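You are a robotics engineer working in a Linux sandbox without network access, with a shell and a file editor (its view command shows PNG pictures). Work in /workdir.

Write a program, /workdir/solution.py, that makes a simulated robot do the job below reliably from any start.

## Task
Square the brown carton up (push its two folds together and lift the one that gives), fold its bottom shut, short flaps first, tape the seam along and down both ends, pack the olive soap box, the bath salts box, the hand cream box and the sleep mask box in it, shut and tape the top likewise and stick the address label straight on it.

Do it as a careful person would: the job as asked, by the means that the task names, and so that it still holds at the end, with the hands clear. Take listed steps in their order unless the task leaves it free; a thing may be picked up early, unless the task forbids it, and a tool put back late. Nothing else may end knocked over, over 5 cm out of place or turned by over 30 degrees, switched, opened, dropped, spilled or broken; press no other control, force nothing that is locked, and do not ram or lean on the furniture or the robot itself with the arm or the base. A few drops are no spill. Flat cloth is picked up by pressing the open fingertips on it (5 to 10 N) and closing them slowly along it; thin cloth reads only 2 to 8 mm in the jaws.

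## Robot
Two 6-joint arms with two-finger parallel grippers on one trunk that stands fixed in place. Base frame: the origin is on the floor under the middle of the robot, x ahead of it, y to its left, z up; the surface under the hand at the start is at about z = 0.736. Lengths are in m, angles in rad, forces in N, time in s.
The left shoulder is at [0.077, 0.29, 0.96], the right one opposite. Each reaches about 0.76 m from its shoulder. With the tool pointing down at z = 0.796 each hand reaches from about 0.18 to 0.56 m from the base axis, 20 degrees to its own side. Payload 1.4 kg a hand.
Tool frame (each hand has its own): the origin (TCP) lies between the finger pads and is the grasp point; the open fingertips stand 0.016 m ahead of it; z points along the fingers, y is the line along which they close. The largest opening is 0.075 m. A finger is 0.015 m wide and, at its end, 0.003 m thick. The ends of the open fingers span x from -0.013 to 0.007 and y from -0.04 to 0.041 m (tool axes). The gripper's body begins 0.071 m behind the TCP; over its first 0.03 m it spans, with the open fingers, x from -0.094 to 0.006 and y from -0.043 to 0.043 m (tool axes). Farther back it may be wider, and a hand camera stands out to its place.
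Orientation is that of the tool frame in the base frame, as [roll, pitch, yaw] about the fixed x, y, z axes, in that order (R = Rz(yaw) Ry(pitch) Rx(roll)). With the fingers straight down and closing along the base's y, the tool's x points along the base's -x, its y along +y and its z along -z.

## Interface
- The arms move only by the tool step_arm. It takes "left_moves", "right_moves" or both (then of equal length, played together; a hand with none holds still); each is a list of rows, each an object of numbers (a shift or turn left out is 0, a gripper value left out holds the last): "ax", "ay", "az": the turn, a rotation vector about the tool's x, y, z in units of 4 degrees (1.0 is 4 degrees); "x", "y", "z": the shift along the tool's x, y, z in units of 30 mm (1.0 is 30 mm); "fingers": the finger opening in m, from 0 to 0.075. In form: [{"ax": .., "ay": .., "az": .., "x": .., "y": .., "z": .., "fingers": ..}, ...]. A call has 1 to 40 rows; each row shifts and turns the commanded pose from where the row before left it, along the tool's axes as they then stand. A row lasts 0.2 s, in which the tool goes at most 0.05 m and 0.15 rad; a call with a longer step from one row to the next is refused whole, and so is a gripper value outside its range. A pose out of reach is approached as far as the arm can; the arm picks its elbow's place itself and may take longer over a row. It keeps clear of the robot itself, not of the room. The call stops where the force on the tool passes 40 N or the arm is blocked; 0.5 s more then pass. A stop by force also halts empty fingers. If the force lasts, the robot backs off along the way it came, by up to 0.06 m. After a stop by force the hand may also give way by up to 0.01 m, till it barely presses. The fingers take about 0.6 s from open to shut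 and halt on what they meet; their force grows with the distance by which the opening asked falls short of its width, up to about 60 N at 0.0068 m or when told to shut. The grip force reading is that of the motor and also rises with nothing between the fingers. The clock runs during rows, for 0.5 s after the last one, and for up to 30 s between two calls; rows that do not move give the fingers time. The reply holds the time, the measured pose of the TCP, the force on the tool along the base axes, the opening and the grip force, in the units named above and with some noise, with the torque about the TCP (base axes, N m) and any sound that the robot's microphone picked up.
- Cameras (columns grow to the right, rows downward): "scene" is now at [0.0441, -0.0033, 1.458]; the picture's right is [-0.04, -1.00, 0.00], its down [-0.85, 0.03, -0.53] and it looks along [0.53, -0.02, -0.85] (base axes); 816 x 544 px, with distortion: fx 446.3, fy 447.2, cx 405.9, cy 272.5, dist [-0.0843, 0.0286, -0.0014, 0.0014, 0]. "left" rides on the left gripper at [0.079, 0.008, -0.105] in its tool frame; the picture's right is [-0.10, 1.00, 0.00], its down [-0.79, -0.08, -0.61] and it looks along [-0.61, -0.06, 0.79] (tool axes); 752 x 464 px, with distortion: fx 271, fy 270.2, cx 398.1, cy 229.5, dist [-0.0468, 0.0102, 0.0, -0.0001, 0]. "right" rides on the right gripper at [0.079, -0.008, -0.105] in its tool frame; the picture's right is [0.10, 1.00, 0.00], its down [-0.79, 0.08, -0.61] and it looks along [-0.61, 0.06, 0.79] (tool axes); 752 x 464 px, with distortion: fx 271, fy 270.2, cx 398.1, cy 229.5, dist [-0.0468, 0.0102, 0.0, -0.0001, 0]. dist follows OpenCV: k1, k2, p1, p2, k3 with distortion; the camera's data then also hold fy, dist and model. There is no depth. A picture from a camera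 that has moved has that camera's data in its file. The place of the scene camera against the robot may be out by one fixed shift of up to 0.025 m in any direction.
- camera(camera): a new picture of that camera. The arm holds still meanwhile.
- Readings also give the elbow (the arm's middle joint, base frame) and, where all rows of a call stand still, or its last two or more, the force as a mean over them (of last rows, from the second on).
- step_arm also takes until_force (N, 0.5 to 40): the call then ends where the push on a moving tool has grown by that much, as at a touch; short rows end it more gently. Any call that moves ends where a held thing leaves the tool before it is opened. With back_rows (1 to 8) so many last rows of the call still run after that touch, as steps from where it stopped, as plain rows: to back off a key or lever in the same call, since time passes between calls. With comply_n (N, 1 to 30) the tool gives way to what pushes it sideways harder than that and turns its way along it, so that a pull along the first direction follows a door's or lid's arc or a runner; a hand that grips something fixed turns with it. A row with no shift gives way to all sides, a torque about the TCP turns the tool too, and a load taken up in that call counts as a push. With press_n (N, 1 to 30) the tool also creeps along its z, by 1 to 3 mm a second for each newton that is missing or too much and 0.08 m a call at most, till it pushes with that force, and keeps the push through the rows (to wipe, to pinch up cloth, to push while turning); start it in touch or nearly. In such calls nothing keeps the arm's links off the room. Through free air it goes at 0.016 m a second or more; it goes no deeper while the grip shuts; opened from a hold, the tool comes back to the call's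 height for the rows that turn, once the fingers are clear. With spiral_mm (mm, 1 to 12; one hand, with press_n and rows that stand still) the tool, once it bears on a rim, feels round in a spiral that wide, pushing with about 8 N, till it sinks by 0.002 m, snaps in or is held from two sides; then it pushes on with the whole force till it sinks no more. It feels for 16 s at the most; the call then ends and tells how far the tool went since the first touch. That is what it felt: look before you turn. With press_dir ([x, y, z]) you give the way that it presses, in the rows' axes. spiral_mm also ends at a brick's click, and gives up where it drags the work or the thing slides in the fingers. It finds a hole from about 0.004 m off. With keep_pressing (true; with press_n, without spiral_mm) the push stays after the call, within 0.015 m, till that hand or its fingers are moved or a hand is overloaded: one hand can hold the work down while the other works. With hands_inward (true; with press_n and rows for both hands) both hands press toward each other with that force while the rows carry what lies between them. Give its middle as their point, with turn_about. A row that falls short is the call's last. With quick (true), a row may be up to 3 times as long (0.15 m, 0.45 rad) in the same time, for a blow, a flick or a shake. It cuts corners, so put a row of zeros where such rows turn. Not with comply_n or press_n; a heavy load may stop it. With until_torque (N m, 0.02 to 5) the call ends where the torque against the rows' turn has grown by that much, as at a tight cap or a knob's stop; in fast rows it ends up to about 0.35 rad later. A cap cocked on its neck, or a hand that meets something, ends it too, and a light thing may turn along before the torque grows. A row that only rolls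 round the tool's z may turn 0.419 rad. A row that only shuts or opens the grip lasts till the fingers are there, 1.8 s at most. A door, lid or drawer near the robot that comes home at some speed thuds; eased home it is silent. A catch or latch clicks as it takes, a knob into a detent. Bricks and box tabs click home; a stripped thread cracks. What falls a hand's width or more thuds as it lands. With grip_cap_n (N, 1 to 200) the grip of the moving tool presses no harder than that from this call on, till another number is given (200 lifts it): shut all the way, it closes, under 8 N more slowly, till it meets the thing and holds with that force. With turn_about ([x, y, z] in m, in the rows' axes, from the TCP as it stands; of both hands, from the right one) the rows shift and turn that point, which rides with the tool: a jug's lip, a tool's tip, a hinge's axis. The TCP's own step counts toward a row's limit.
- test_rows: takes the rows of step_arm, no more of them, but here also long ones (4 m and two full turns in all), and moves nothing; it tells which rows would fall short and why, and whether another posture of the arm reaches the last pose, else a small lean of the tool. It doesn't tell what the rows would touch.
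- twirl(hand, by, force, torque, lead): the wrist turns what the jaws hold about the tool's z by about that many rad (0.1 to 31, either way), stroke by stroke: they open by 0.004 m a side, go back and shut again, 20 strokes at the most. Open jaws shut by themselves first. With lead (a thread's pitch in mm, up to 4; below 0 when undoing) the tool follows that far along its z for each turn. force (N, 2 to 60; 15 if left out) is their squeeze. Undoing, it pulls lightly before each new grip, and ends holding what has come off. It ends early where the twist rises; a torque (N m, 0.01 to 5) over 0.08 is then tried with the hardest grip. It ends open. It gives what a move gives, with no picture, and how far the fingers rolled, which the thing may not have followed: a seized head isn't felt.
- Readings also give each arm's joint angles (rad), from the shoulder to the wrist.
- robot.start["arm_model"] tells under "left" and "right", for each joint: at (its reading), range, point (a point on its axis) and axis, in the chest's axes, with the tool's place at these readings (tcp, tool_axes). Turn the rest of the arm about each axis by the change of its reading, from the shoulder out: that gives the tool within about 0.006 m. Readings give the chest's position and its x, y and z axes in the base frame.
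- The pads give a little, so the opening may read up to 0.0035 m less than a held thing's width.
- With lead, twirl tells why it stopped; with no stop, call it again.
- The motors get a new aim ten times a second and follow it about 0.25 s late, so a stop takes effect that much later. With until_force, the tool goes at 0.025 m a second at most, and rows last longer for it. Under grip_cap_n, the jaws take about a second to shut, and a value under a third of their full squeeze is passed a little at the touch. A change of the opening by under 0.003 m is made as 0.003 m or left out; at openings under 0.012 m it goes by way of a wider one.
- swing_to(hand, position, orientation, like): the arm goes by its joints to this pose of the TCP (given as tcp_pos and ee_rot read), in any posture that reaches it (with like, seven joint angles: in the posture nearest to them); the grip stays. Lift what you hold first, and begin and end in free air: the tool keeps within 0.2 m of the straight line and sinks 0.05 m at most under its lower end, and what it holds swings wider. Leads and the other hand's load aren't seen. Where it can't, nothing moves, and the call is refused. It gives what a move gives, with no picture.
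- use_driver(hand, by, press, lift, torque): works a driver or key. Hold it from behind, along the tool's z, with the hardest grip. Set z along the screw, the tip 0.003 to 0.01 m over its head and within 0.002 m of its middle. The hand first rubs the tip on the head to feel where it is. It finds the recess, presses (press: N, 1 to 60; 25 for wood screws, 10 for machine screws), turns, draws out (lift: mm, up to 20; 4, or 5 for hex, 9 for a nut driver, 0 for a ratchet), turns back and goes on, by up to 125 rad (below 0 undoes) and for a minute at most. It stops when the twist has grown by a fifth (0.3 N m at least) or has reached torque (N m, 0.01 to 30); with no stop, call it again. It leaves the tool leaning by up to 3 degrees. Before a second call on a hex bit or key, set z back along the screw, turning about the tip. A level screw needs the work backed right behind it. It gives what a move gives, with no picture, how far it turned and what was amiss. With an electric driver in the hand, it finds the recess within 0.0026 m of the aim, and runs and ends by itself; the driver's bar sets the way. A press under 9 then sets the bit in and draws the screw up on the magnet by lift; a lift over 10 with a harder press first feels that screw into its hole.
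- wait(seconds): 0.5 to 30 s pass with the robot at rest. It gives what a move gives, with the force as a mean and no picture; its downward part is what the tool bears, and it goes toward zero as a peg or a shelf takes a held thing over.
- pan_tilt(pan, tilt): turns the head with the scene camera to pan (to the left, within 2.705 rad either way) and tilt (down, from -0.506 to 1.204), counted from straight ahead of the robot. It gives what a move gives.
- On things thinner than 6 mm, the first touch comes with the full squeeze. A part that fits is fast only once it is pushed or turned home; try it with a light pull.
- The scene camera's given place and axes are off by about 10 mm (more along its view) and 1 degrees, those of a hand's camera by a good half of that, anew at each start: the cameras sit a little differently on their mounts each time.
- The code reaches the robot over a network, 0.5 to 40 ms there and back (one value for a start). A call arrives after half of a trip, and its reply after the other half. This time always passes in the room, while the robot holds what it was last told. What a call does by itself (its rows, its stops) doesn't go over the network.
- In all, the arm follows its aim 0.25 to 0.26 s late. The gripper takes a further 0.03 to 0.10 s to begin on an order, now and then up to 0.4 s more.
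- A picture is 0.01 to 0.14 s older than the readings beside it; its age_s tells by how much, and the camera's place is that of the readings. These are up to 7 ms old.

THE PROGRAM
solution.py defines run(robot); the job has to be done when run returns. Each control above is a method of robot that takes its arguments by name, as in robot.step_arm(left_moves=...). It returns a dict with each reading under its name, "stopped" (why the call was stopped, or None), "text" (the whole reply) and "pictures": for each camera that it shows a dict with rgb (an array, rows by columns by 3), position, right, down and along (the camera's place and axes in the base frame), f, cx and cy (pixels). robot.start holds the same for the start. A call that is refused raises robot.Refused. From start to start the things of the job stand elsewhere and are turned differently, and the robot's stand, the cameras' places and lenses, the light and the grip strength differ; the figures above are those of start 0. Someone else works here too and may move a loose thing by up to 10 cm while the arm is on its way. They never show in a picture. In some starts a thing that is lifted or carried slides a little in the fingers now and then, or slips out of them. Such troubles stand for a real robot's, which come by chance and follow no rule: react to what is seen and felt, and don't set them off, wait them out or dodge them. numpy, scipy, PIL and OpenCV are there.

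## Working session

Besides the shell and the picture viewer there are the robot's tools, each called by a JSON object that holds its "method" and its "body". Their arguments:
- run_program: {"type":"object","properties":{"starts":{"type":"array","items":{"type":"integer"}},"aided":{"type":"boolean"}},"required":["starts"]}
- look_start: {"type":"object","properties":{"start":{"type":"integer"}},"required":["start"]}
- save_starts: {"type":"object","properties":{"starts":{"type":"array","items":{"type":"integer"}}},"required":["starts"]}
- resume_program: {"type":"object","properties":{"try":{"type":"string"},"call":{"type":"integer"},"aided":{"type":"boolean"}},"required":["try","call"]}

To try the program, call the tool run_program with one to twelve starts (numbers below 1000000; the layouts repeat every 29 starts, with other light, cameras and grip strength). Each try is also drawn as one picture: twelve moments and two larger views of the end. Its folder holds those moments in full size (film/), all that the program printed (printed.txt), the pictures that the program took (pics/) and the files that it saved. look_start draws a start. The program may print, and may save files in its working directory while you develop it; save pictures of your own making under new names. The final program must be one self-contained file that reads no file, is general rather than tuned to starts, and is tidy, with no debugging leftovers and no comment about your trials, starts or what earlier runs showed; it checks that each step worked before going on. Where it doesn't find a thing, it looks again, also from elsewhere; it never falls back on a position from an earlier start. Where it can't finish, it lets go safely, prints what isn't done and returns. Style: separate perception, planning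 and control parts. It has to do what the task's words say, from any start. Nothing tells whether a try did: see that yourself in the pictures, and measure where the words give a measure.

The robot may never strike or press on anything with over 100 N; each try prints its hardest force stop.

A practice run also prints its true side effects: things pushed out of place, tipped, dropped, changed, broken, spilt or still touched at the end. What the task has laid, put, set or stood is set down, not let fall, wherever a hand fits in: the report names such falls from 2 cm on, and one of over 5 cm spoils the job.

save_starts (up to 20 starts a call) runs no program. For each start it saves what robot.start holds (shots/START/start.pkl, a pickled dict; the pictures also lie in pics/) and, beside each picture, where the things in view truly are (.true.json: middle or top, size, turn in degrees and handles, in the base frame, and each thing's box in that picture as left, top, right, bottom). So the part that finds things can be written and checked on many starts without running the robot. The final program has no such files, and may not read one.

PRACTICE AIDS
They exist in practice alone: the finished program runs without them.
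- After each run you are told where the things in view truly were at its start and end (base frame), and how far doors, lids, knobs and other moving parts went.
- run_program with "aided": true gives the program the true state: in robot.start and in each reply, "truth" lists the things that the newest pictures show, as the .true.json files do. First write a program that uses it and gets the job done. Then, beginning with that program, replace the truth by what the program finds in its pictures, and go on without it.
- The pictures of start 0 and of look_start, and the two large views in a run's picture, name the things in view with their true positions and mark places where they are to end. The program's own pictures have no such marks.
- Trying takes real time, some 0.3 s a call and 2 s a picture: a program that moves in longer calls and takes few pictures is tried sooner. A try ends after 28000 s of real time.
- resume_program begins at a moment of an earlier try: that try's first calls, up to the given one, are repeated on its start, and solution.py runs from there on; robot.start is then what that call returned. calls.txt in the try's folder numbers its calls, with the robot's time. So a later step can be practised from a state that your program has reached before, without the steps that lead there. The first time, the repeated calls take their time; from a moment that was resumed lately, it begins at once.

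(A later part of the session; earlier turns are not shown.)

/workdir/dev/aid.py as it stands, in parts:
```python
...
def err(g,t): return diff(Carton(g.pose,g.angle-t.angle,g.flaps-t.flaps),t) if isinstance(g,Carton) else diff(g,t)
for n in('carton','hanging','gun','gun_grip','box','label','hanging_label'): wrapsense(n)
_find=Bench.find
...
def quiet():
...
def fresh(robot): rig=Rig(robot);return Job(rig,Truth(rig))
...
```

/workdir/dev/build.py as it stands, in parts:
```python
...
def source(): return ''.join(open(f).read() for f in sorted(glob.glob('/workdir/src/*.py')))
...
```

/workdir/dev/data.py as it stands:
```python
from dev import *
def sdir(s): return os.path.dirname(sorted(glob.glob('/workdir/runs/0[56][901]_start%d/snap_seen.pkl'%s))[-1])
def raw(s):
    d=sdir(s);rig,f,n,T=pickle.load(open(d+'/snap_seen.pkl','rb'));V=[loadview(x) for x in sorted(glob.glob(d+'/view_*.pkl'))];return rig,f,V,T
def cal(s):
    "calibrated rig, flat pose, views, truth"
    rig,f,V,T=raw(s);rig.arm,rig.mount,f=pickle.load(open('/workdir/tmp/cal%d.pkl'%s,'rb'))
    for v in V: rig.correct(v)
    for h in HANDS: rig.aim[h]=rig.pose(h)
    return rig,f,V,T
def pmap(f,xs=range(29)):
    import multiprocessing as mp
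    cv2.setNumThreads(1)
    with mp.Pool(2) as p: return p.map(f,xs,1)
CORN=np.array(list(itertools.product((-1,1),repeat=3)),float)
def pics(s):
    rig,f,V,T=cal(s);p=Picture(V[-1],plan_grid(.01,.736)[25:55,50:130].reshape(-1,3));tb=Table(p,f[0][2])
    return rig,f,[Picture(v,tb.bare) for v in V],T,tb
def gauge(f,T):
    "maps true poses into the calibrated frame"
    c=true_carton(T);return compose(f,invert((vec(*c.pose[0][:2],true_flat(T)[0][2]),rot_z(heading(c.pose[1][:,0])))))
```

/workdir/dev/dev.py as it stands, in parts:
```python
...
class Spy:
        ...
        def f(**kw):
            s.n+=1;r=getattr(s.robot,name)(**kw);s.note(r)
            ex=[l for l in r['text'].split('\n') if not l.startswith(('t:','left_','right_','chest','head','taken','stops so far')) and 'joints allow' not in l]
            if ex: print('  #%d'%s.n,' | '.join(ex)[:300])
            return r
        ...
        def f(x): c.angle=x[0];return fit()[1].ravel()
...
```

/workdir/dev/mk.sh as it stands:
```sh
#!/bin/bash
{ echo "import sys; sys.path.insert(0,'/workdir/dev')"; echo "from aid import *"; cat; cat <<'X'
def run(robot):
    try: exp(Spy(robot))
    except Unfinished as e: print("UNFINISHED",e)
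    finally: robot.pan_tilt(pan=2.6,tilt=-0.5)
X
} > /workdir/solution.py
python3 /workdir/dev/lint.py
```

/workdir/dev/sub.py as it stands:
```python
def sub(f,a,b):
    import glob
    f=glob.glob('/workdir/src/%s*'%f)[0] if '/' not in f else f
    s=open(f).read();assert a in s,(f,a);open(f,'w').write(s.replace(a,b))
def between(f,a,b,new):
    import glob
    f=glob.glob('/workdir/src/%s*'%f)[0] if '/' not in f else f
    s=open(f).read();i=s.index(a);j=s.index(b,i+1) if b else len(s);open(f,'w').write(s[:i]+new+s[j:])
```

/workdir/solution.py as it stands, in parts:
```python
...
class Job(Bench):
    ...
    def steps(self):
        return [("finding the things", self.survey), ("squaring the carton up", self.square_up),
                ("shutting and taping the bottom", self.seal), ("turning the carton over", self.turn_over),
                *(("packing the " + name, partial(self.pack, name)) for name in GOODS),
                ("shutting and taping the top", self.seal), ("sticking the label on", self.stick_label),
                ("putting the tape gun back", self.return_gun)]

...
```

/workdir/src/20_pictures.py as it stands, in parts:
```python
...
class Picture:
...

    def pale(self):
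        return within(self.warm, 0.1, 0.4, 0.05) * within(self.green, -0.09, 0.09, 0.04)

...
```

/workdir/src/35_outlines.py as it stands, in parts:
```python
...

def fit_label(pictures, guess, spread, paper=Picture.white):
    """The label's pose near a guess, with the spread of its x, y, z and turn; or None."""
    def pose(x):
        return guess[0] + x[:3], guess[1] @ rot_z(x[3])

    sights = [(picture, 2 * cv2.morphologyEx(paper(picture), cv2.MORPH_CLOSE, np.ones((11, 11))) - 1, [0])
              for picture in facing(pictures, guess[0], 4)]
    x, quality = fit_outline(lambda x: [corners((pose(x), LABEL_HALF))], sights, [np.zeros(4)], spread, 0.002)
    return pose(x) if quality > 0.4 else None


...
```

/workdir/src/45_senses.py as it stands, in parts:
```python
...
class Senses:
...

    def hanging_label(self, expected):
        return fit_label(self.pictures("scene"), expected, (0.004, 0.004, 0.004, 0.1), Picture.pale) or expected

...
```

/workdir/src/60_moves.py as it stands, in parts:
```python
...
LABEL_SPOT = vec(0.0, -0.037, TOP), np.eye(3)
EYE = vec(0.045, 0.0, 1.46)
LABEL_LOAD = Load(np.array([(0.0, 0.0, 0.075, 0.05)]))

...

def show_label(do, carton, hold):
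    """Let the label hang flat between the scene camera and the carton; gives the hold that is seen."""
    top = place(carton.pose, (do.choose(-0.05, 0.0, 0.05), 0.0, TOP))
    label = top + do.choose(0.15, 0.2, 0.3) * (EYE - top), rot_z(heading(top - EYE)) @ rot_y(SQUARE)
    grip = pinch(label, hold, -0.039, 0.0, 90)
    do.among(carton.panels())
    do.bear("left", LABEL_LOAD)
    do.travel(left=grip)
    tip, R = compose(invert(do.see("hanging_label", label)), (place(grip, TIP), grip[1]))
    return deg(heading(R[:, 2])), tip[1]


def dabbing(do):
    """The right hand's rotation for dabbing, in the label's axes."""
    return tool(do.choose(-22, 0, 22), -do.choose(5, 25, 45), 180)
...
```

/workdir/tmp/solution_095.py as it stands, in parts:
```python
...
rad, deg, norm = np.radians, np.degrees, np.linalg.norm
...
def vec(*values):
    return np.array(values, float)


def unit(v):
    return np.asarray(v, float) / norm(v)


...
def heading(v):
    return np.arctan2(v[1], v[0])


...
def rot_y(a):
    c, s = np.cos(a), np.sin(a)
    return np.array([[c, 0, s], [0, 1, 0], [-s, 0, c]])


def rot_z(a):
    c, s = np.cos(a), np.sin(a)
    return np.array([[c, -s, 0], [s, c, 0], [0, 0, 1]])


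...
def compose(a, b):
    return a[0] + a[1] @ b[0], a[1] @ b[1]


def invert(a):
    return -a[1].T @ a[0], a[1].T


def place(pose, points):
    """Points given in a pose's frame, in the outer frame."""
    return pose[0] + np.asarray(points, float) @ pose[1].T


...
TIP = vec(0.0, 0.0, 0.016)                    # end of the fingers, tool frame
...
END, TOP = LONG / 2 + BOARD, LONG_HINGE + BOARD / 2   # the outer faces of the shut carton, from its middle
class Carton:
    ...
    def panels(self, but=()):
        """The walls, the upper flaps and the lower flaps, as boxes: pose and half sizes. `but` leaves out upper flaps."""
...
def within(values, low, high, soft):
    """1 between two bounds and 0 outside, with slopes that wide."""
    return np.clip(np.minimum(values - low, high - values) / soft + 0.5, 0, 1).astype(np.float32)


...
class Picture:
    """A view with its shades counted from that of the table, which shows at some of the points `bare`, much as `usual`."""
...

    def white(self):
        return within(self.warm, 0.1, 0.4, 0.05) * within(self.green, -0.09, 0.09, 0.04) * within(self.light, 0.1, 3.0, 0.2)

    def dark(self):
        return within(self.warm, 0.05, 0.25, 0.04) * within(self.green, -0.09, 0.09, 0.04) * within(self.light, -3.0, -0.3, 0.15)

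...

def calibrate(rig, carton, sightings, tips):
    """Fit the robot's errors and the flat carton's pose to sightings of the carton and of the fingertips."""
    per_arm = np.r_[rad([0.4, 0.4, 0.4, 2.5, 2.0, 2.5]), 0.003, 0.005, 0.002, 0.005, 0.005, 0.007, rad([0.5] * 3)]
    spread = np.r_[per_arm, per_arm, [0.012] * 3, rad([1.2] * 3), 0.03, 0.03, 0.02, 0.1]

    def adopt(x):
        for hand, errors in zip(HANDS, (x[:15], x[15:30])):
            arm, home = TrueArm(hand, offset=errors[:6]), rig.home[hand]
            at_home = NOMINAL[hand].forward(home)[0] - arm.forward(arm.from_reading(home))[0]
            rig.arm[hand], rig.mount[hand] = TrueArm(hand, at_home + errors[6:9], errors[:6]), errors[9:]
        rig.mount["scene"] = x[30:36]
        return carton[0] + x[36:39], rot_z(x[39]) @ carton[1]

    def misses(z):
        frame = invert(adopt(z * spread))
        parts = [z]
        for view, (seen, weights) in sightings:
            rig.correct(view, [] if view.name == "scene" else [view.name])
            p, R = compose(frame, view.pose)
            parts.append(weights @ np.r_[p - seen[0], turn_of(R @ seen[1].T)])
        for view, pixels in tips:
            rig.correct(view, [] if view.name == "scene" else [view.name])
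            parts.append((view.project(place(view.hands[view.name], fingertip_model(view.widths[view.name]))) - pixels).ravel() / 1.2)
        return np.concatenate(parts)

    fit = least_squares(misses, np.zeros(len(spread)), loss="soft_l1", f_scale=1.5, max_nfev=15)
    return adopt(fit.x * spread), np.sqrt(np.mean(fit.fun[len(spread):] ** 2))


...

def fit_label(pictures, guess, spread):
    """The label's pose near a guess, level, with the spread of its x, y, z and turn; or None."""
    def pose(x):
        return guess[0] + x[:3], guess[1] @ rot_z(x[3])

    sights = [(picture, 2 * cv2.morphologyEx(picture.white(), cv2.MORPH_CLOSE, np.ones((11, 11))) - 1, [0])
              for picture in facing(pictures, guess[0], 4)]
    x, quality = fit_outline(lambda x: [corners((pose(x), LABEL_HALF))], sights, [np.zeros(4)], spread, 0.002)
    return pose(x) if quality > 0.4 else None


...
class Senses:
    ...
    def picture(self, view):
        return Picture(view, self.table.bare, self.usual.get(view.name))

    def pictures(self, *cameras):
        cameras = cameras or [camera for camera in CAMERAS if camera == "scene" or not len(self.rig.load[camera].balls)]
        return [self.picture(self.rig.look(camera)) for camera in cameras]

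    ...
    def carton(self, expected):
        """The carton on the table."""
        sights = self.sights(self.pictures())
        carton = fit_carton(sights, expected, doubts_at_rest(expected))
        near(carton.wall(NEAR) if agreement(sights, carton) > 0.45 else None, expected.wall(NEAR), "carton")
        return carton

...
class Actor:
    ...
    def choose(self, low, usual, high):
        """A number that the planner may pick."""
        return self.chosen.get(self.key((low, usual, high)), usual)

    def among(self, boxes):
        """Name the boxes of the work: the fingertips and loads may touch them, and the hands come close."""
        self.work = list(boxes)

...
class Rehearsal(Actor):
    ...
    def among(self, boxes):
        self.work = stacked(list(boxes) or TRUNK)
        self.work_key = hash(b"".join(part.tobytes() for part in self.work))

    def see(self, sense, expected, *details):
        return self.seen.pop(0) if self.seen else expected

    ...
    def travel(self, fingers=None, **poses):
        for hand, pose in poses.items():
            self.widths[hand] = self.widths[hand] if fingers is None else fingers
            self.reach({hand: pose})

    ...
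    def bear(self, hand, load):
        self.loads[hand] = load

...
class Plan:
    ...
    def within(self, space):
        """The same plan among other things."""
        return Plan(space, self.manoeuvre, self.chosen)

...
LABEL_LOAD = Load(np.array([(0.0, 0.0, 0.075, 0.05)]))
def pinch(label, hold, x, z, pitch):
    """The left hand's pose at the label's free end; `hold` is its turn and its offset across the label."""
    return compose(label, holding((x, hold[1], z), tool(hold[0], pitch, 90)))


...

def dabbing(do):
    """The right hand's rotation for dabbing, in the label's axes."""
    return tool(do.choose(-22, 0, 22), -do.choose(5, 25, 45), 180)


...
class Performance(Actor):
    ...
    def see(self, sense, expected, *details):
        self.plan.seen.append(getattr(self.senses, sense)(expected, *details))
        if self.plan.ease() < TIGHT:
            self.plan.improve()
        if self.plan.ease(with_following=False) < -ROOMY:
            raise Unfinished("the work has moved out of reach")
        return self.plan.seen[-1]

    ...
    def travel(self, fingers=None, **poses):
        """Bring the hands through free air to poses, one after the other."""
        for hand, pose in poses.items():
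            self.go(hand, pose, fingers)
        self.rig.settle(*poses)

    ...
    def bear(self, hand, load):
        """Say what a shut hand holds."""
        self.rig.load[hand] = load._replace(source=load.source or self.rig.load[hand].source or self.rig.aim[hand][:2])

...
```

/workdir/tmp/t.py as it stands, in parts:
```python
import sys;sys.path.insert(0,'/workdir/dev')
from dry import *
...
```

```bash
cd /workdir && ls -la . src dev | cut -c24-; echo; ls tmp | wc -l; ls tmp | tr '\n' ' ' | cut -c1-2500; echo; ls tmp/src_095 tmp/src_093; ls runs | wc -l; du -sh runs tmp; df -h . | tail -1
```

```text
ent   4096 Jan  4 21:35 .
ot    4096 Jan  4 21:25 ..
ent  11633 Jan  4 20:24 NOTES.md
ent   4096 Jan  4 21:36 dev
ent   4096 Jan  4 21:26 old
ent   4096 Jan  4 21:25 pics
ent  12288 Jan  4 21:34 runs
ent   4096 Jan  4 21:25 shots
ent 152507 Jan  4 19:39 solution.py
ent   4096 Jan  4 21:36 src
ent   4096 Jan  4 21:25 start0
ent  12288 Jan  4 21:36 tmp



nt 4096 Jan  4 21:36 .
nt 4096 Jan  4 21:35 ..
nt 4096 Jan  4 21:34 __pycache__
nt 6820 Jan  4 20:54 aid.py
nt  179 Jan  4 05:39 build.py
nt 1087 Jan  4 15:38 bx.py
nt 1475 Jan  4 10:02 collect.py
nt 1079 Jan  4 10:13 data.py
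nt 5208 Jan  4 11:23 dev.py
nt 2704 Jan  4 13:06 dry.py
nt 2082 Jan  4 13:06 feas.py
nt 4556 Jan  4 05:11 flatfit.py
nt  938 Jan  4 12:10 gd.py
nt 2288 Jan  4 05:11 ident.py
nt 7920 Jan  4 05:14 lib.py
nt  303 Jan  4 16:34 mk.sh
nt  378 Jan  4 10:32 sub.py
nt 1714 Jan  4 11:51 tk.py
nt  206 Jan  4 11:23 tr.sh
nt 1199 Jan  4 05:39 v.py
nt 1306 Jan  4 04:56 view.py
nt  613 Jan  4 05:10 vis.py
nt 1123 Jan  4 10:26 wmap.py



nt  4096 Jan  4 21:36 .
nt  4096 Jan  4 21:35 ..
nt 12607 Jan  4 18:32 00_base.py
nt  7264 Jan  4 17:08 05_things.py
nt 13401 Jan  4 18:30 10_control.py
nt  8313 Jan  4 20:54 20_pictures.py
nt  7879 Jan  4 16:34 30_calib.py
nt 10363 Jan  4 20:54 35_outlines.py
nt 11677 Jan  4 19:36 40_carton.py
nt  4059 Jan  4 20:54 45_senses.py
nt  7827 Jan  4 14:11 50_plan.py
nt  9606 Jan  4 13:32 55_rehearse.py
nt 36244 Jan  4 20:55 60_moves.py
nt  4667 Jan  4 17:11 70_perform.py
nt 19504 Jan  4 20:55 80_job.py

362
__pycache__ a1.py a2.py a3.py a4.py a5.py a6.py a7.py air.py b1.py b2.py b3.py b4.py b5.py c1.py c2.py c3.py c4.py c5.py cal.py cal0.pkl cal1.pkl cal10.pkl cal11.pkl cal12.pkl cal13.pkl cal14.pkl cal15.pkl cal16.pkl cal17.pkl cal18.pkl cal19.pkl cal2.pkl cal2.py cal20.pkl cal21.pkl cal22.pkl cal23.pkl cal24.pkl cal25.pkl cal26.pkl cal27.pkl cal28.pkl cal3.pkl cal3.py cal4.pkl cal4.py cal5.pkl cal6.pkl cal7.pkl cal8.pkl cal9.pkl carve.py col.py cols.npy cols.pkl d1.py d2.py d33.py d38.py dev_old.py dry.txt dry0_1.pkl dry0_10.pkl dry0_11.pkl dry0_2.pkl dry0_3.pkl dry0_4.pkl dry0_5.pkl dry0_6.pkl dry0_7.pkl dry0_8.pkl dry0_9.pkl dry1.txt dry10_2.pkl dry10_3.pkl dry10_4.pkl dry10_5.pkl dry10_6.pkl dry10_7.pkl dry10_8.pkl dry11_11.pkl dry11_2.pkl dry11_3.pkl dry11_4.pkl dry11_5.pkl dry11_6.pkl dry11_7.pkl dry11_8.pkl dry11_9.pkl dry12_2.pkl dry12_3.pkl dry12_4.pkl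 dry12_5.pkl dry12_6.pkl dry12_7.pkl dry13_10.pkl dry13_11.pkl dry13_2.pkl dry13_3.pkl dry13_4.pkl dry13_5.pkl dry13_6.pkl dry13_7.pkl dry13_8.pkl dry13_9.pkl dry14_1.pkl dry14_10.pkl dry14_11.pkl dry14_2.pkl dry14_3.pkl dry14_4.pkl dry14_5.pkl dry14_6.pkl dry14_7.pkl dry14_8.pkl dry14_9.pkl dry15_2.pkl dry15_3.pkl dry15_4.pkl dry15_5.pkl dry15_6.pkl dry15_7.pkl dry16_2.pkl dry16_3.pkl dry16_4.pkl dry16_5.pkl dry16_6.pkl dry16_7.pkl dry16_8.pkl dry17_2.pkl dry17_3.pkl dry17_4.pkl dry17_5.pkl dry17_6.pkl dry17_7.pkl dry18_10.pkl dry18_11.pkl dry18_2.pkl dry18_3.pkl dry18_4.pkl dry18_5.pkl dry18_6.pkl dry18_7.pkl dry18_8.pkl dry18_9.pkl dry19_2.pkl dry19_3.pkl dry19_4.pkl dry19_5.pkl dry19_6.pkl dry19_7.pkl dry1_10.pkl dry1_11.pkl dry1_2.pkl dry1_3.pkl dry1_4.pkl dry1_5.pkl dry1_6.pkl dry1_7.pkl dry1_8.pkl dry1_9.pkl dry20_2.pkl dry20_3.pkl dry20_4.pkl dry20_5.pkl dry20_6.pkl dry20_7.pkl dry21_2.pkl dry21_3.pkl dry21_4.pkl dry21_5.pkl dry21_6.pkl dry21_7.pkl dry22_2.pkl dry22_3.pkl dry22_4.pkl dry22_5.pkl dry22_6.pkl dry22_7.pkl dry23_10.pkl dry23_11.pkl dry23_2.pkl dry23_3.pkl dry23_4.pkl dry23_5.pkl dry23_6.pkl dry23_7.pkl dry23_8.pkl dry23_9.pkl dry24_2.pkl dry24_3.pkl dry24_4.pkl dry24_5.pkl dry24_6.pkl dry24_7.pkl dry25_10.pkl dry25_11.pkl dry25_2.pkl dry25_3.pkl dry25_4.pkl dry25_5.pkl dry25_6.pkl dry25_7.pkl dry25_8.pkl dry25_9.pkl dry26_2.pkl dry26_3.pkl dry26_4.pkl dry26_5.pkl dry26_6.pkl dry26_7.pkl dry27_2.pkl dry27_3.pkl dry27_4.pkl dry27_5.pkl dry27_6.pkl dry27_7.pkl dry28_10.pkl dry28_11.pkl dry28_2.pkl dry28_3.pkl dry28_4.pkl dry28_5.pkl dry28_6.pkl dry28_7.pkl dry28_8.pkl dry28_9.pkl dry2

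tmp/src_093:

tmp/src_095:
219
6.8G	runs
1.3G	tmp
/dev/vda        252G  9.6G   72G  12% /
```

```bash
cd /workdir && mkdir -p keep && cp solution.py keep/solution_095.py && ls tmp | grep -v "^dry\|^cal" | tr '\n' ' '; echo; for r in 083 084 085 086 088 089 093 094 095; do echo -n "$r:$(ls runs/${r}_*/ 2>/dev/null| wc -l) "; done; echo; cat dev/build.py; sed -n 1,60p dev/dry.py | cut -c1-260; python3 -c "import pyflakes" 
```

```text
__pycache__ a1.py a2.py a3.py a4.py a5.py a6.py a7.py air.py b1.py b2.py b3.py b4.py b5.py c1.py c2.py c3.py c4.py c5.py carve.py col.py cols.npy cols.pkl d1.py d2.py d33.py d38.py dev_old.py e.py f1.py f2.py fit_007_start0.pkl fit_007_start7.pkl g.py g1.py guard.py gunreach.py gunv.py hm.py j1.py k.py k2.py kin0.py l1.py l2.py l3.py l4.py lay.py m0.png m1.png mont.py o0 o1 o1.py o2.py ov.py p1.py pick.py red.py roll.py roll2.py s1.py shape.py shape2.py sight.pkl sights.pkl src_069 src_082 src_083 src_087 src_089 src_093 src_095 src_old stat.py summ.py t.py t1.py t2.py t3.py t4.py u.py w1.py w2.py w3.py watch.py world0.pkl world1.pkl world10.pkl world11.pkl world12.pkl world13.pkl world14.pkl world15.pkl world16.pkl world17.pkl world18.pkl world19.pkl world2.pkl world20.pkl world21.pkl world22.pkl world23.pkl world24.pkl world25.pkl world26.pkl world27.pkl world28.pkl world3.pkl world4.pkl world5.pkl world6.pkl world7.pkl world8.pkl world9.pkl z.py 
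083:2304 084:1102 085:14 086:15 088:15 089:23 093:23 094:0 095:23 
import glob
def source(): return ''.join(open(f).read() for f in sorted(glob.glob('/workdir/src/*.py')))
if __name__=='__main__': open('/workdir/solution.py','w').write(source())
"kinematic dry run of the whole job: dry.py starts [first last]"
from feas import *
class FakeRig(Rig):
    def joints(s,h): return s.arm[h].joints(s.aim[h])
    def width(s,h): return s.w[h]
    def settle(s,*a,**k): s.t+=.7*bool(a)
    def steer(s,h): pass
    def follow(s,paths,fingers=None,hold=0,**k):
        s.t+=.5+.2*(hold+max(map(len,paths.values())))
        for h,p in paths.items(): s.aim[h]=p[-1]
        s.w.update(fingers or {})
class Echo:
    def __getattr__(s,n): return lambda e=None,*a:e
def take(s,hand,thickness,load=Load(),most=200): s.rig.w[hand]=max(thickness,.0004);s.bear(hand,load)
Performance.take=take
def find(J,name,finder,*places):
    J.rest();return {'carton':J.carton,'tape gun':J.gun,'label':J.label}.get(name) or J.goods.get(name) or finder.keywords['guess']
Bench.find=find;sol.tape_shares=lambda *a:[1]
LOG=[]
_perf=Job.perform;DONE=[];T0=[0]
def perform(s,p):
    if p.ease()<.001 or VERB: LOG.append('%s%s %s [%.0fs]'%(p.manoeuvre.func.__name__,brief(result(p)),worst(p),time.process_time()-T0[0]))
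    DONE.append(p.manoeuvre.func.__name__)
    try: return _perf(s,p)
    finally: T0[0]=time.process_time()
Job.perform=perform;Performance.let_go=lambda s:0
VERB='-v' in sys.argv
def job(s):
    rig,f,B,g,l,tb=W(s);rig.__class__=FakeRig;rig.t=0;rig.w=dict.fromkeys(HANDS,OPEN)
    J=Job(rig,Echo());J.table,J.carton,J.goods,J.gun,J.gun_home,J.label=tb,lying(f,rad(2)),B,g,g,l;return J
def from_run(run,tag):
    "a Job saved by a real run, on the fake rig"
    import types;m=sys.modules.setdefault('aid',types.ModuleType('aid'))
    if not hasattr(m,'Truth'): m.Truth=type('Truth',(),{})
    J=pickle.load(open(rundir(run)+'/job_%s.pkl'%tag,'rb'))[0];rig=J.rig;rig.w={h:rig.width(h) for h in HANDS};rig.__class__=FakeRig;rig.t=0;J.senses=Echo();return J
def at(s,a): J=job(s);J.__dict__.update(pickle.load(open('/workdir/tmp/dry%d_%d.pkl'%(s,a),'rb')));return J
def one(s):
    LOG.clear();DONE.clear();t=time.process_time();J=job(s);J.rest();end='ok'
    a,b=[int(x) for x in sys.argv[2:4]] if len(sys.argv)>3 else (1,99)
    if a>1: J.__dict__.update(pickle.load(open('/workdir/tmp/dry%d_%d.pkl'%(s,a),'rb')))
    try:
        for i,(n,f) in list(enumerate(J.steps()))[a:b+1]:
            f();pickle.dump({k:v for k,v in J.__dict__.items() if k!='senses'},open('/workdir/tmp/dry%d_%d.pkl'%(s,i+1),'wb'))
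    except Unfinished as e: end='FAIL %d %s: %s'%(i,n,e)
    print('%d %s sim %.0f cpu %.0f %s'%(s,end,J.rig.t,time.process_time()-t,' '.join('%s*%d'%(k,DONE.count(k)) for k in('move_gun','shift_flat','shift_open','shift_shut','move_box') if k in DONE))+''.join('\n    '+l for l in LOG),flush=True)
if __name__=='__main__': pmap(one,eval(sys.argv[1]))Traceback (most recent call last):
  File "<string>", line 1, in <module>
    import pyflakes
ModuleNotFoundError: No module named 'pyflakes'
```

```bash
cd /workdir && cat > dev/lint.py <<'E'
"undefined and unused names in the sources"
import ast,builtins,re,symtable,sys
sys.path.insert(0,'/workdir/dev')
from build import source
s=source();top=symtable.symtable(s,'solution','exec');defined={x.get_name() for x in top.get_symbols() if x.is_assigned() or x.is_imported() or x.is_namespace()}
def walk(t):
    for x in t.get_symbols():
        if x.is_global() and x.is_referenced() and x.get_name() not in defined and not hasattr(builtins,x.get_name()): print('UNDEFINED',x.get_name(),'in',t.get_name())
    for c in t.get_children(): walk(c)
walk(top)
T=ast.parse(s);used={n.id for n in ast.walk(T) if isinstance(n,ast.Name) and isinstance(n.ctx,ast.Load)}|{n.attr for n in ast.walk(T) if isinstance(n,ast.Attribute)}|{n.value for n in ast.walk(T) if isinstance(n,ast.Constant)}
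names=defined|{f.name for c in T.body if isinstance(c,ast.ClassDef) for f in c.body if isinstance(f,ast.FunctionDef)}
u=sorted(n for n in names-used if not n.startswith('__') and n!='run')
if u: print('unused',u)
E
cat > tmp/e.py <<'E'
import sys;sys.path.insert(0,'/workdir/dev')
from sub import *
sub('35','def fit_label(pictures, guess, spread, paper=Picture.white):','def fit_label(pictures, guess, spread):')
sub('35','cv2.morphologyEx(paper(picture),','cv2.morphologyEx(picture.white(),')
between('20','    def pale(self)','    def dark(','''    def white(self):
        return within(self.warm, 0.1, 0.4, 0.05) * within(self.green, -0.09, 0.09, 0.04) * within(self.light, 0.1, 3.0, 0.2)

''')
between('60','def show_label(','def dabbing(','''def show_label(do, carton, hold):
    """Show the label to the scene camera, in front of the carton; gives the hold that is seen."""
    top = place(carton.pose, (do.choose(-0.05, 0.0, 0.05), 0.0, TOP))
    R = rot_z(heading(top - EYE)) @ rot_y(-np.arccos(unit(EYE - top)[2]))
    label = top + do.choose(0.15, 0.25, 0.4) * (EYE - top), R @ rot_z(rad(do.choose(-110, -70, -30))) @ rot_y(rad(do.choose(0, 10, 35)))
    grip = pinch(label, hold, -0.039, 0.0, 90 + DROOP)
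    do.among(carton.panels())
    do.bear("left", LABEL_LOAD)
    do.travel(left=grip)
    tip, R = compose(invert(do.see("held_label", label)), (place(grip, TIP), grip[1]))
    return deg(heading(R[:, 2])), tip[1]


''')
sub('60','EYE = vec(0.045, 0.0, 1.46)\n','DROOP, EYE = 13, vec(0.045, 0.0, 1.46)        # how far the held label sags, and about where the scene camera is\n')
between('45','    def hanging_label','    def calibrate','''    def held_label(self, expected):
        return fit_label(self.pictures("scene"), expected, (0.004, 0.004, 0.004, 0.1)) or expected

''')
sub('/workdir/dev/aid.py',"hanging_label","held_label")
E
python3 tmp/e.py; python3 dev/lint.py
grep -n "runs/\|rundir(" dev/data.py dev/feas.py | cut -c1-200
find runs/0[0-4]*_start* runs/05[0-8]_start* runs/06[2-9]_start* runs/07*_start* runs/08[0-2]_start* -maxdepth 1 -name 'view_*.pkl' -delete; du -sh runs; du -sm tmp/* | sort -n | tail -3
time python3 dev/dry.py "[3,14,13,0,11,23]" 9 9 -v 2>&1 | tail -32 | cut -c1-130
```

```text
dev/data.py:2:def sdir(s): return os.path.dirname(sorted(glob.glob('/workdir/runs/0[56][901]_start%d/snap_seen.pkl'%s))[-1])
4.0G	runs
6	tmp/world7.pkl
6	tmp/world8.pkl
6	tmp/world9.pkl
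14 ok sim 810 cpu 2 
    take_label 7 lay_label:725 r.J6 [1s]
    show_label 11 show_label:698 l.J6 [0s]
    lay_label 7 lay_label:725 r.J6 [0s]
    smooth_label 24 smooth_label:739 r.J6 [0s]
13 ok sim 808 cpu 2 
    take_label 10 lay_label:726 arms [1s]
    show_label 11 show_label:698 l.J5 [0s]
    lay_label 10 lay_label:726 arms [0s]
    smooth_label 28 smooth_label:739 r.J6 [0s]
0 ok sim 850 cpu 2 
    take_label 8 take_label:676 fit [1s]
    show_label 11 show_label:698 l.J6 [0s]
    lay_label 9 lay_label:725 r.J4 [0s]
    smooth_label 31 smooth_label:739 r.J6 [0s]
11 ok sim 860 cpu 4 
    take_label -1 lay_label:725 r.J4, 0 lay_label:726 arms [2s]
    show_label 12 show_label:698 l.J4 [0s]
    lay_label -2 lay_label:725 r.J4, 0 lay_label:731 arms [1s]
    smooth_label 19 smooth_label:739 r.J6 [0s]
3 ok sim 861 cpu 10 shift_shut*1
    shift_shut(0.36 -0.20 -85) 6 take_label:676 fit [9s]
    take_label 6 take_label:676 fit [0s]
    show_label 11 show_label:698 l.J6 [0s]
    lay_label 11 lay_label:731 arms [0s]
    smooth_label 46 smooth_label:741 r.work [0s]
23 ok sim 825 cpu 2 
    take_label 4 lay_label:725 r.J4 [1s]
    show_label 11 show_label:698 l.J4 [0s]
    lay_label 4 lay_label:725 r.J4 [0s]
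    smooth_label 29 smooth_label:739 r.J4 [0s]
real	0m11.653s
user	0m21.112s
sys	0m0.220s
```

```bash
cd /workdir && dev/mk.sh <<'E' || bash dev/mk.sh <<'F'
def exp(robot): quiet();steps(fresh(robot),attempts=6)
E
def exp(robot): quiet();steps(fresh(robot),attempts=6)
F
cat solution.py; python3 -c "import solution"; rm -rf keep/src_096; cp -r src keep/src_096
```

```text
import sys; sys.path.insert(0,'/workdir/dev')
from aid import *
def exp(robot): quiet();steps(fresh(robot),attempts=6)
def run(robot):
    try: exp(Spy(robot))
    except Unfinished as e: print("UNFINISHED",e)
    finally: robot.pan_tilt(pan=2.6,tilt=-0.5)
```

{"method": "run_program", "body": {"starts": [69,70,73,80,81,82,83,84,85,86,87,88], "aided": true}}

```text
start 69: the program ran to its end; ended at 1401 s after 756 calls; force stops 0; side effects: none; picture: runs/096_start69/film.png
truly, at the start (base frame, m): olive soap box middle [0.569, 0.157, 0.75], turned 138.0 degrees; brown carton inside top [0.487, -0.182, 0.819], turned -96.0 degrees; bath salts box middle [0.434, 0.136, 0.755], turned 27.0 degrees; hand cream box middle [0.615, -0.006, 0.75], turned -149.0 degrees; sleep mask box middle [0.412, 0.272, 0.748], turned -115.0 degrees; address label middle [0.661, 0.12, 0.811], turned -88.0 degrees; brown carton left bottom flap middle [0.448, -0.148, 0.744], turned to 0.0 degrees (shut 90.0, open 0.0); brown carton front bottom flap middle [0.441, -0.178, 0.738], turned to 0.0 degrees (shut 90.0, open 0.0); brown carton left wall middle [0.535, -0.157, 0.744], turned to 2.0 degrees (shut 90.0, open 0.0); brown carton back bottom flap middle [0.425, -0.337, 0.747], turned to 0.0 degrees (shut 90.0, open 0.0); twine spool middle [0.528, 0.314, 0.782], turned -89.0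 degrees; brown carton right bottom flap middle [0.426, -0.367, 0.74], turned to -0.0 degrees (shut 90.0, open 0.0); brown carton back wall middle [0.516, -0.346, 0.747], turned to 178.0 degrees (shut 90.0, open 0.0); brown carton left top flap middle [0.622, -0.166, 0.744], turned to 0.0 degrees (shut 90.0, open 0.0); brown carton front top flap middle [0.623, -0.196, 0.738], turned to 0.0 degrees (shut 90.0, open 0.0); label feeder middle [0.687, 0.121, 0.773], turned -88.0 degrees
truly, at the end (base frame, m): brown carton middle [0.538, -0.089, 0.788], turned -53.0 degrees; address label middle [0.441, -0.16, 0.841], turned -145.0 degrees; brown carton back top flap middle [0.44, -0.163, 0.839], turned to 90.3 degrees (shut 90.0, open 0.0); brown carton right top flap middle [0.516, -0.195, 0.835], turned to 90.0 degrees (shut 90.0, open 0.0); brown carton back wall middle [0.408, -0.188, 0.788], turned to 90.3 degrees (shut 90.0, open 0.0); red tape gun middle [0.647, -0.534, 0.765], turned 28.0 degrees; brown carton right wall middle [0.54, -0.228, 0.788], turned to 89.7 degrees (shut 90.0, open 0.0); note pad middle [0.539, -0.756, 0.742], turned -97.0 degrees
truly, parts that move: brown carton left bottom flap turns from 90 (shut) to 0 (open) degrees: 0 at the start, -43.1 to 129.9 on the way, 89.7 at the end; brown carton front bottom flap turns from 90 (shut) to 0 (open) degrees: 0 at the start, -3.3 to 90.3 on the way, 90 at the end; brown carton left wall turns from 90 (shut) to 0 (open) degrees: 2 at the start, 2 to 131.5 on the way, 89.7 at the end; brown carton back bottom flap turns from 90 (shut) to 0 (open) degrees: 0 at the start, -1.4 to 90.3 on the way, 90 at the end; brown carton right bottom flap turns from 90 (shut) to 0 (open) degrees: -0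 at the start, -5.5 to 133.9 on the way, 89.7 at the end; brown carton back wall turns from 90 (shut) to 0 (open) degrees: 178 at the start, 48.5 to 178 on the way, 90.3 at the end; brown carton left top flap turns from 90 (shut) to 0 (open) degrees: 0 at the start, -4.5 to 133.4 on the way, 90 at the end; brown carton front top flap turns from 90 (shut) to 0 (open) degrees: 0 at the start, -1.1 to 90.3 on the way, 90.2 at the end
Trouble with packing the bath salts box: the bath salts box is not where it was.

start 70: the program ran to its end; ended at 1599 s after 843 calls; force stops 0; side effects: none; picture: runs/096_start70/film.png
truly, at the start (base frame, m): brown carton middle [0.518, -0.205, 0.743], turned -80.0 degrees; olive soap box middle [0.456, 0.074, 0.755], turned -109.0 degrees; brown carton inside top [0.474, -0.213, 0.825], turned -80.0 degrees; bath salts box middle [0.54, 0.114, 0.76], turned -69.0 degrees; hand cream box middle [0.59, -0.002, 0.755], turned 124.0 degrees; sleep mask box middle [0.748, 0.125, 0.754], turned 137.0 degrees; address label middle [0.729, -0.009, 0.816], turned -117.0 degrees; brown carton left bottom flap middle [0.427, -0.191, 0.75], turned to 0.0 degrees (shut 90.0, open 0.0); brown carton front bottom flap middle [0.428, -0.221, 0.743], turned to 0.0 degrees (shut 90.0, open 0.0); brown carton left wall middle [0.513, -0.175, 0.75], turned to 2.0 degrees (shut 90.0, open 0.0); brown carton back bottom flap middle [0.457, -0.379, 0.752], turned to 0.0 degrees (shut 90.0, open 0.0); brown carton back wall middle [0.547, -0.362, 0.752], turned to 178.0 degrees (shut 90.0, open 0.0); brown carton left top flap middle [0.599, -0.16, 0.75], turned to 0.0 degrees (shut 90.0, open 0.0); brown carton front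 top flap middle [0.608, -0.189, 0.743], turned to 0.0 degrees (shut 90.0, open 0.0); brown carton back top flap middle [0.637, -0.346, 0.752], turned to 0.0 degrees (shut 90.0, open 0.0); twine spool middle [0.573, 0.273, 0.786], turned -94.0 degrees
truly, at the end (base frame, m): brown carton middle [0.554, -0.159, 0.794], turned -60.0 degrees; address label middle [0.456, -0.222, 0.846], turned -152.0 degrees; brown carton back top flap middle [0.448, -0.222, 0.844], turned to 90.3 degrees (shut 90.0, open 0.0); brown carton right top flap middle [0.518, -0.263, 0.84], turned to 90.0 degrees (shut 90.0, open 0.0); red tape gun middle [0.563, -0.566, 0.77], turned -17.0 degrees; brown carton back wall middle [0.413, -0.242, 0.794], turned to 90.9 degrees (shut 90.0, open 0.0); brown carton right wall middle [0.538, -0.298, 0.794], turned to 89.1 degrees (shut 90.0, open 0.0); brown carton front top flap middle [0.519, -0.179, 0.844], turned to 90.2 degrees (shut 90.0, open 0.0); note pad middle [0.487, -0.794, 0.747], turned -102.0 degrees; brown carton left top flap middle [0.449, -0.138, 0.84], turned to 90.0 degrees (shut 90.0, open 0.0)
truly, parts that move: brown carton left bottom flap turns from 90 (shut) to 0 (open) degrees: 0 at the start, -39.7 to 131.2 on the way, 89.7 at the end; brown carton front bottom flap turns from 90 (shut) to 0 (open) degrees: 0 at the start, -3.5 to 90.3 on the way, 90 at the end; brown carton left wall turns from 90 (shut) to 0 (open) degrees: 2 at the start, 2 to 129.7 on the way, 89.1 at the end; brown carton back bottom flap turns from 90 (shut) to 0 (open) degrees: 0 at the start, -1.3 to 90.3 on the way, 90 at the end; brown carton back wall turns from 90 (shut) to 0 (open) degrees: 178 at the start, 50.3 to 178 on the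 way, 90.9 at the end; brown carton left top flap turns from 90 (shut) to 0 (open) degrees: 0 at the start, -1 to 133.4 on the way, 90 at the end; brown carton front top flap turns from 90 (shut) to 0 (open) degrees: 0 at the start, -1.5 to 90.3 on the way, 90.2 at the end; brown carton back top flap turns from 90 (shut) to 0 (open) degrees: 0 at the start, -1.9 to 90.3 on the way, 90.3 at the end
Trouble with packing the hand cream box: the hand cream box is not where it was.

start 73: the program ran to its end; ended at 1482 s after 788 calls; force stops 0; side effects: none; picture: runs/096_start73/film.png
truly, at the start (base frame, m): brown carton middle [0.513, -0.222, 0.75], turned -98.0 degrees; olive soap box middle [0.433, 0.023, 0.763], turned 86.0 degrees; brown carton inside top [0.468, -0.216, 0.832], turned -98.0 degrees; bath salts box middle [0.5, 0.029, 0.767], turned 91.0 degrees; hand cream box middle [0.571, -0.023, 0.763], turned -62.0 degrees; sleep mask box middle [0.455, 0.141, 0.761], turned -6.0 degrees; address label middle [0.7, 0.039, 0.824], turned -73.0 degrees; brown carton front bottom flap middle [0.422, -0.21, 0.75], turned to 0.0 degrees (shut 90.0, open 0.0); brown carton left bottom flap middle [0.43, -0.181, 0.757], turned to 0.0 degrees (shut 90.0, open 0.0); brown carton back bottom flap middle [0.401, -0.369, 0.76], turned to 0.0 degrees (shut 90.0, open 0.0); brown carton left wall middle [0.517, -0.192, 0.757], turned to 2.0 degrees (shut 90.0, open 0.0); brown carton back wall middle [0.491, -0.381, 0.76], turned to 178.0 degrees (shut 90.0, open 0.0); brown carton left top flap middle [0.603, -0.204, 0.757], turned to 0.0 degrees (shut 90.0, open 0.0); twine spool middle [0.573, 0.284, 0.79], turned -94.0 degrees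; brown carton front top flap middle [0.603, -0.234, 0.75], turned to 0.0 degrees (shut 90.0, open 0.0); brown carton back top flap middle [0.582, -0.393, 0.76], turned to 0.0 degrees (shut 90.0, open 0.0)
truly, at the end (base frame, m): brown carton middle [0.54, -0.199, 0.801], turned -77.0 degrees; address label middle [0.428, -0.228, 0.853], turned -167.0 degrees; brown carton right top flap middle [0.476, -0.288, 0.848], turned to 90.0 degrees (shut 90.0, open 0.0); brown carton right wall middle [0.486, -0.328, 0.801], turned to 89.1 degrees (shut 90.0, open 0.0); brown carton back top flap middle [0.421, -0.229, 0.851], turned to 90.2 degrees (shut 90.0, open 0.0); red tape gun middle [0.538, -0.577, 0.777], turned -1.0 degrees; brown carton back wall middle [0.381, -0.239, 0.801], turned to 90.9 degrees (shut 90.0, open 0.0); brown carton front top flap middle [0.501, -0.209, 0.851], turned to 90.2 degrees (shut 90.0, open 0.0); brown carton left top flap middle [0.445, -0.15, 0.848], turned to 90.0 degrees (shut 90.0, open 0.0); note pad middle [0.495, -0.783, 0.755], turned -102.0 degrees
truly, parts that move: brown carton front bottom flap turns from 90 (shut) to 0 (open) degrees: 0 at the start, -2.1 to 90.3 on the way, 90 at the end; brown carton left bottom flap turns from 90 (shut) to 0 (open) degrees: 0 at the start, -38.4 to 121.3 on the way, 89.7 at the end; brown carton back bottom flap turns from 90 (shut) to 0 (open) degrees: 0 at the start, -1.8 to 90.3 on the way, 90 at the end; brown carton left wall turns from 90 (shut) to 0 (open) degrees: 2 at the start, 2 to 133.6 on the way, 89.1 at the end; brown carton back wall turns from 90 (shut) to 0 (open) degrees: 178 at the start, 46.4 to 178 on the way, 90.9 at the end; brown carton left top flap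 turns from 90 (shut) to 0 (open) degrees: 0 at the start, -3 to 124.4 on the way, 90 at the end; brown carton front top flap turns from 90 (shut) to 0 (open) degrees: 0 at the start, -1.4 to 90.3 on the way, 90.2 at the end; brown carton back top flap turns from 90 (shut) to 0 (open) degrees: 0 at the start, -2.7 to 90.3 on the way, 90.2 at the end

start 80: the program ran to its end; ended at 1304 s after 722 calls; force stops 0; side effects: none; picture: runs/096_start80/film.png
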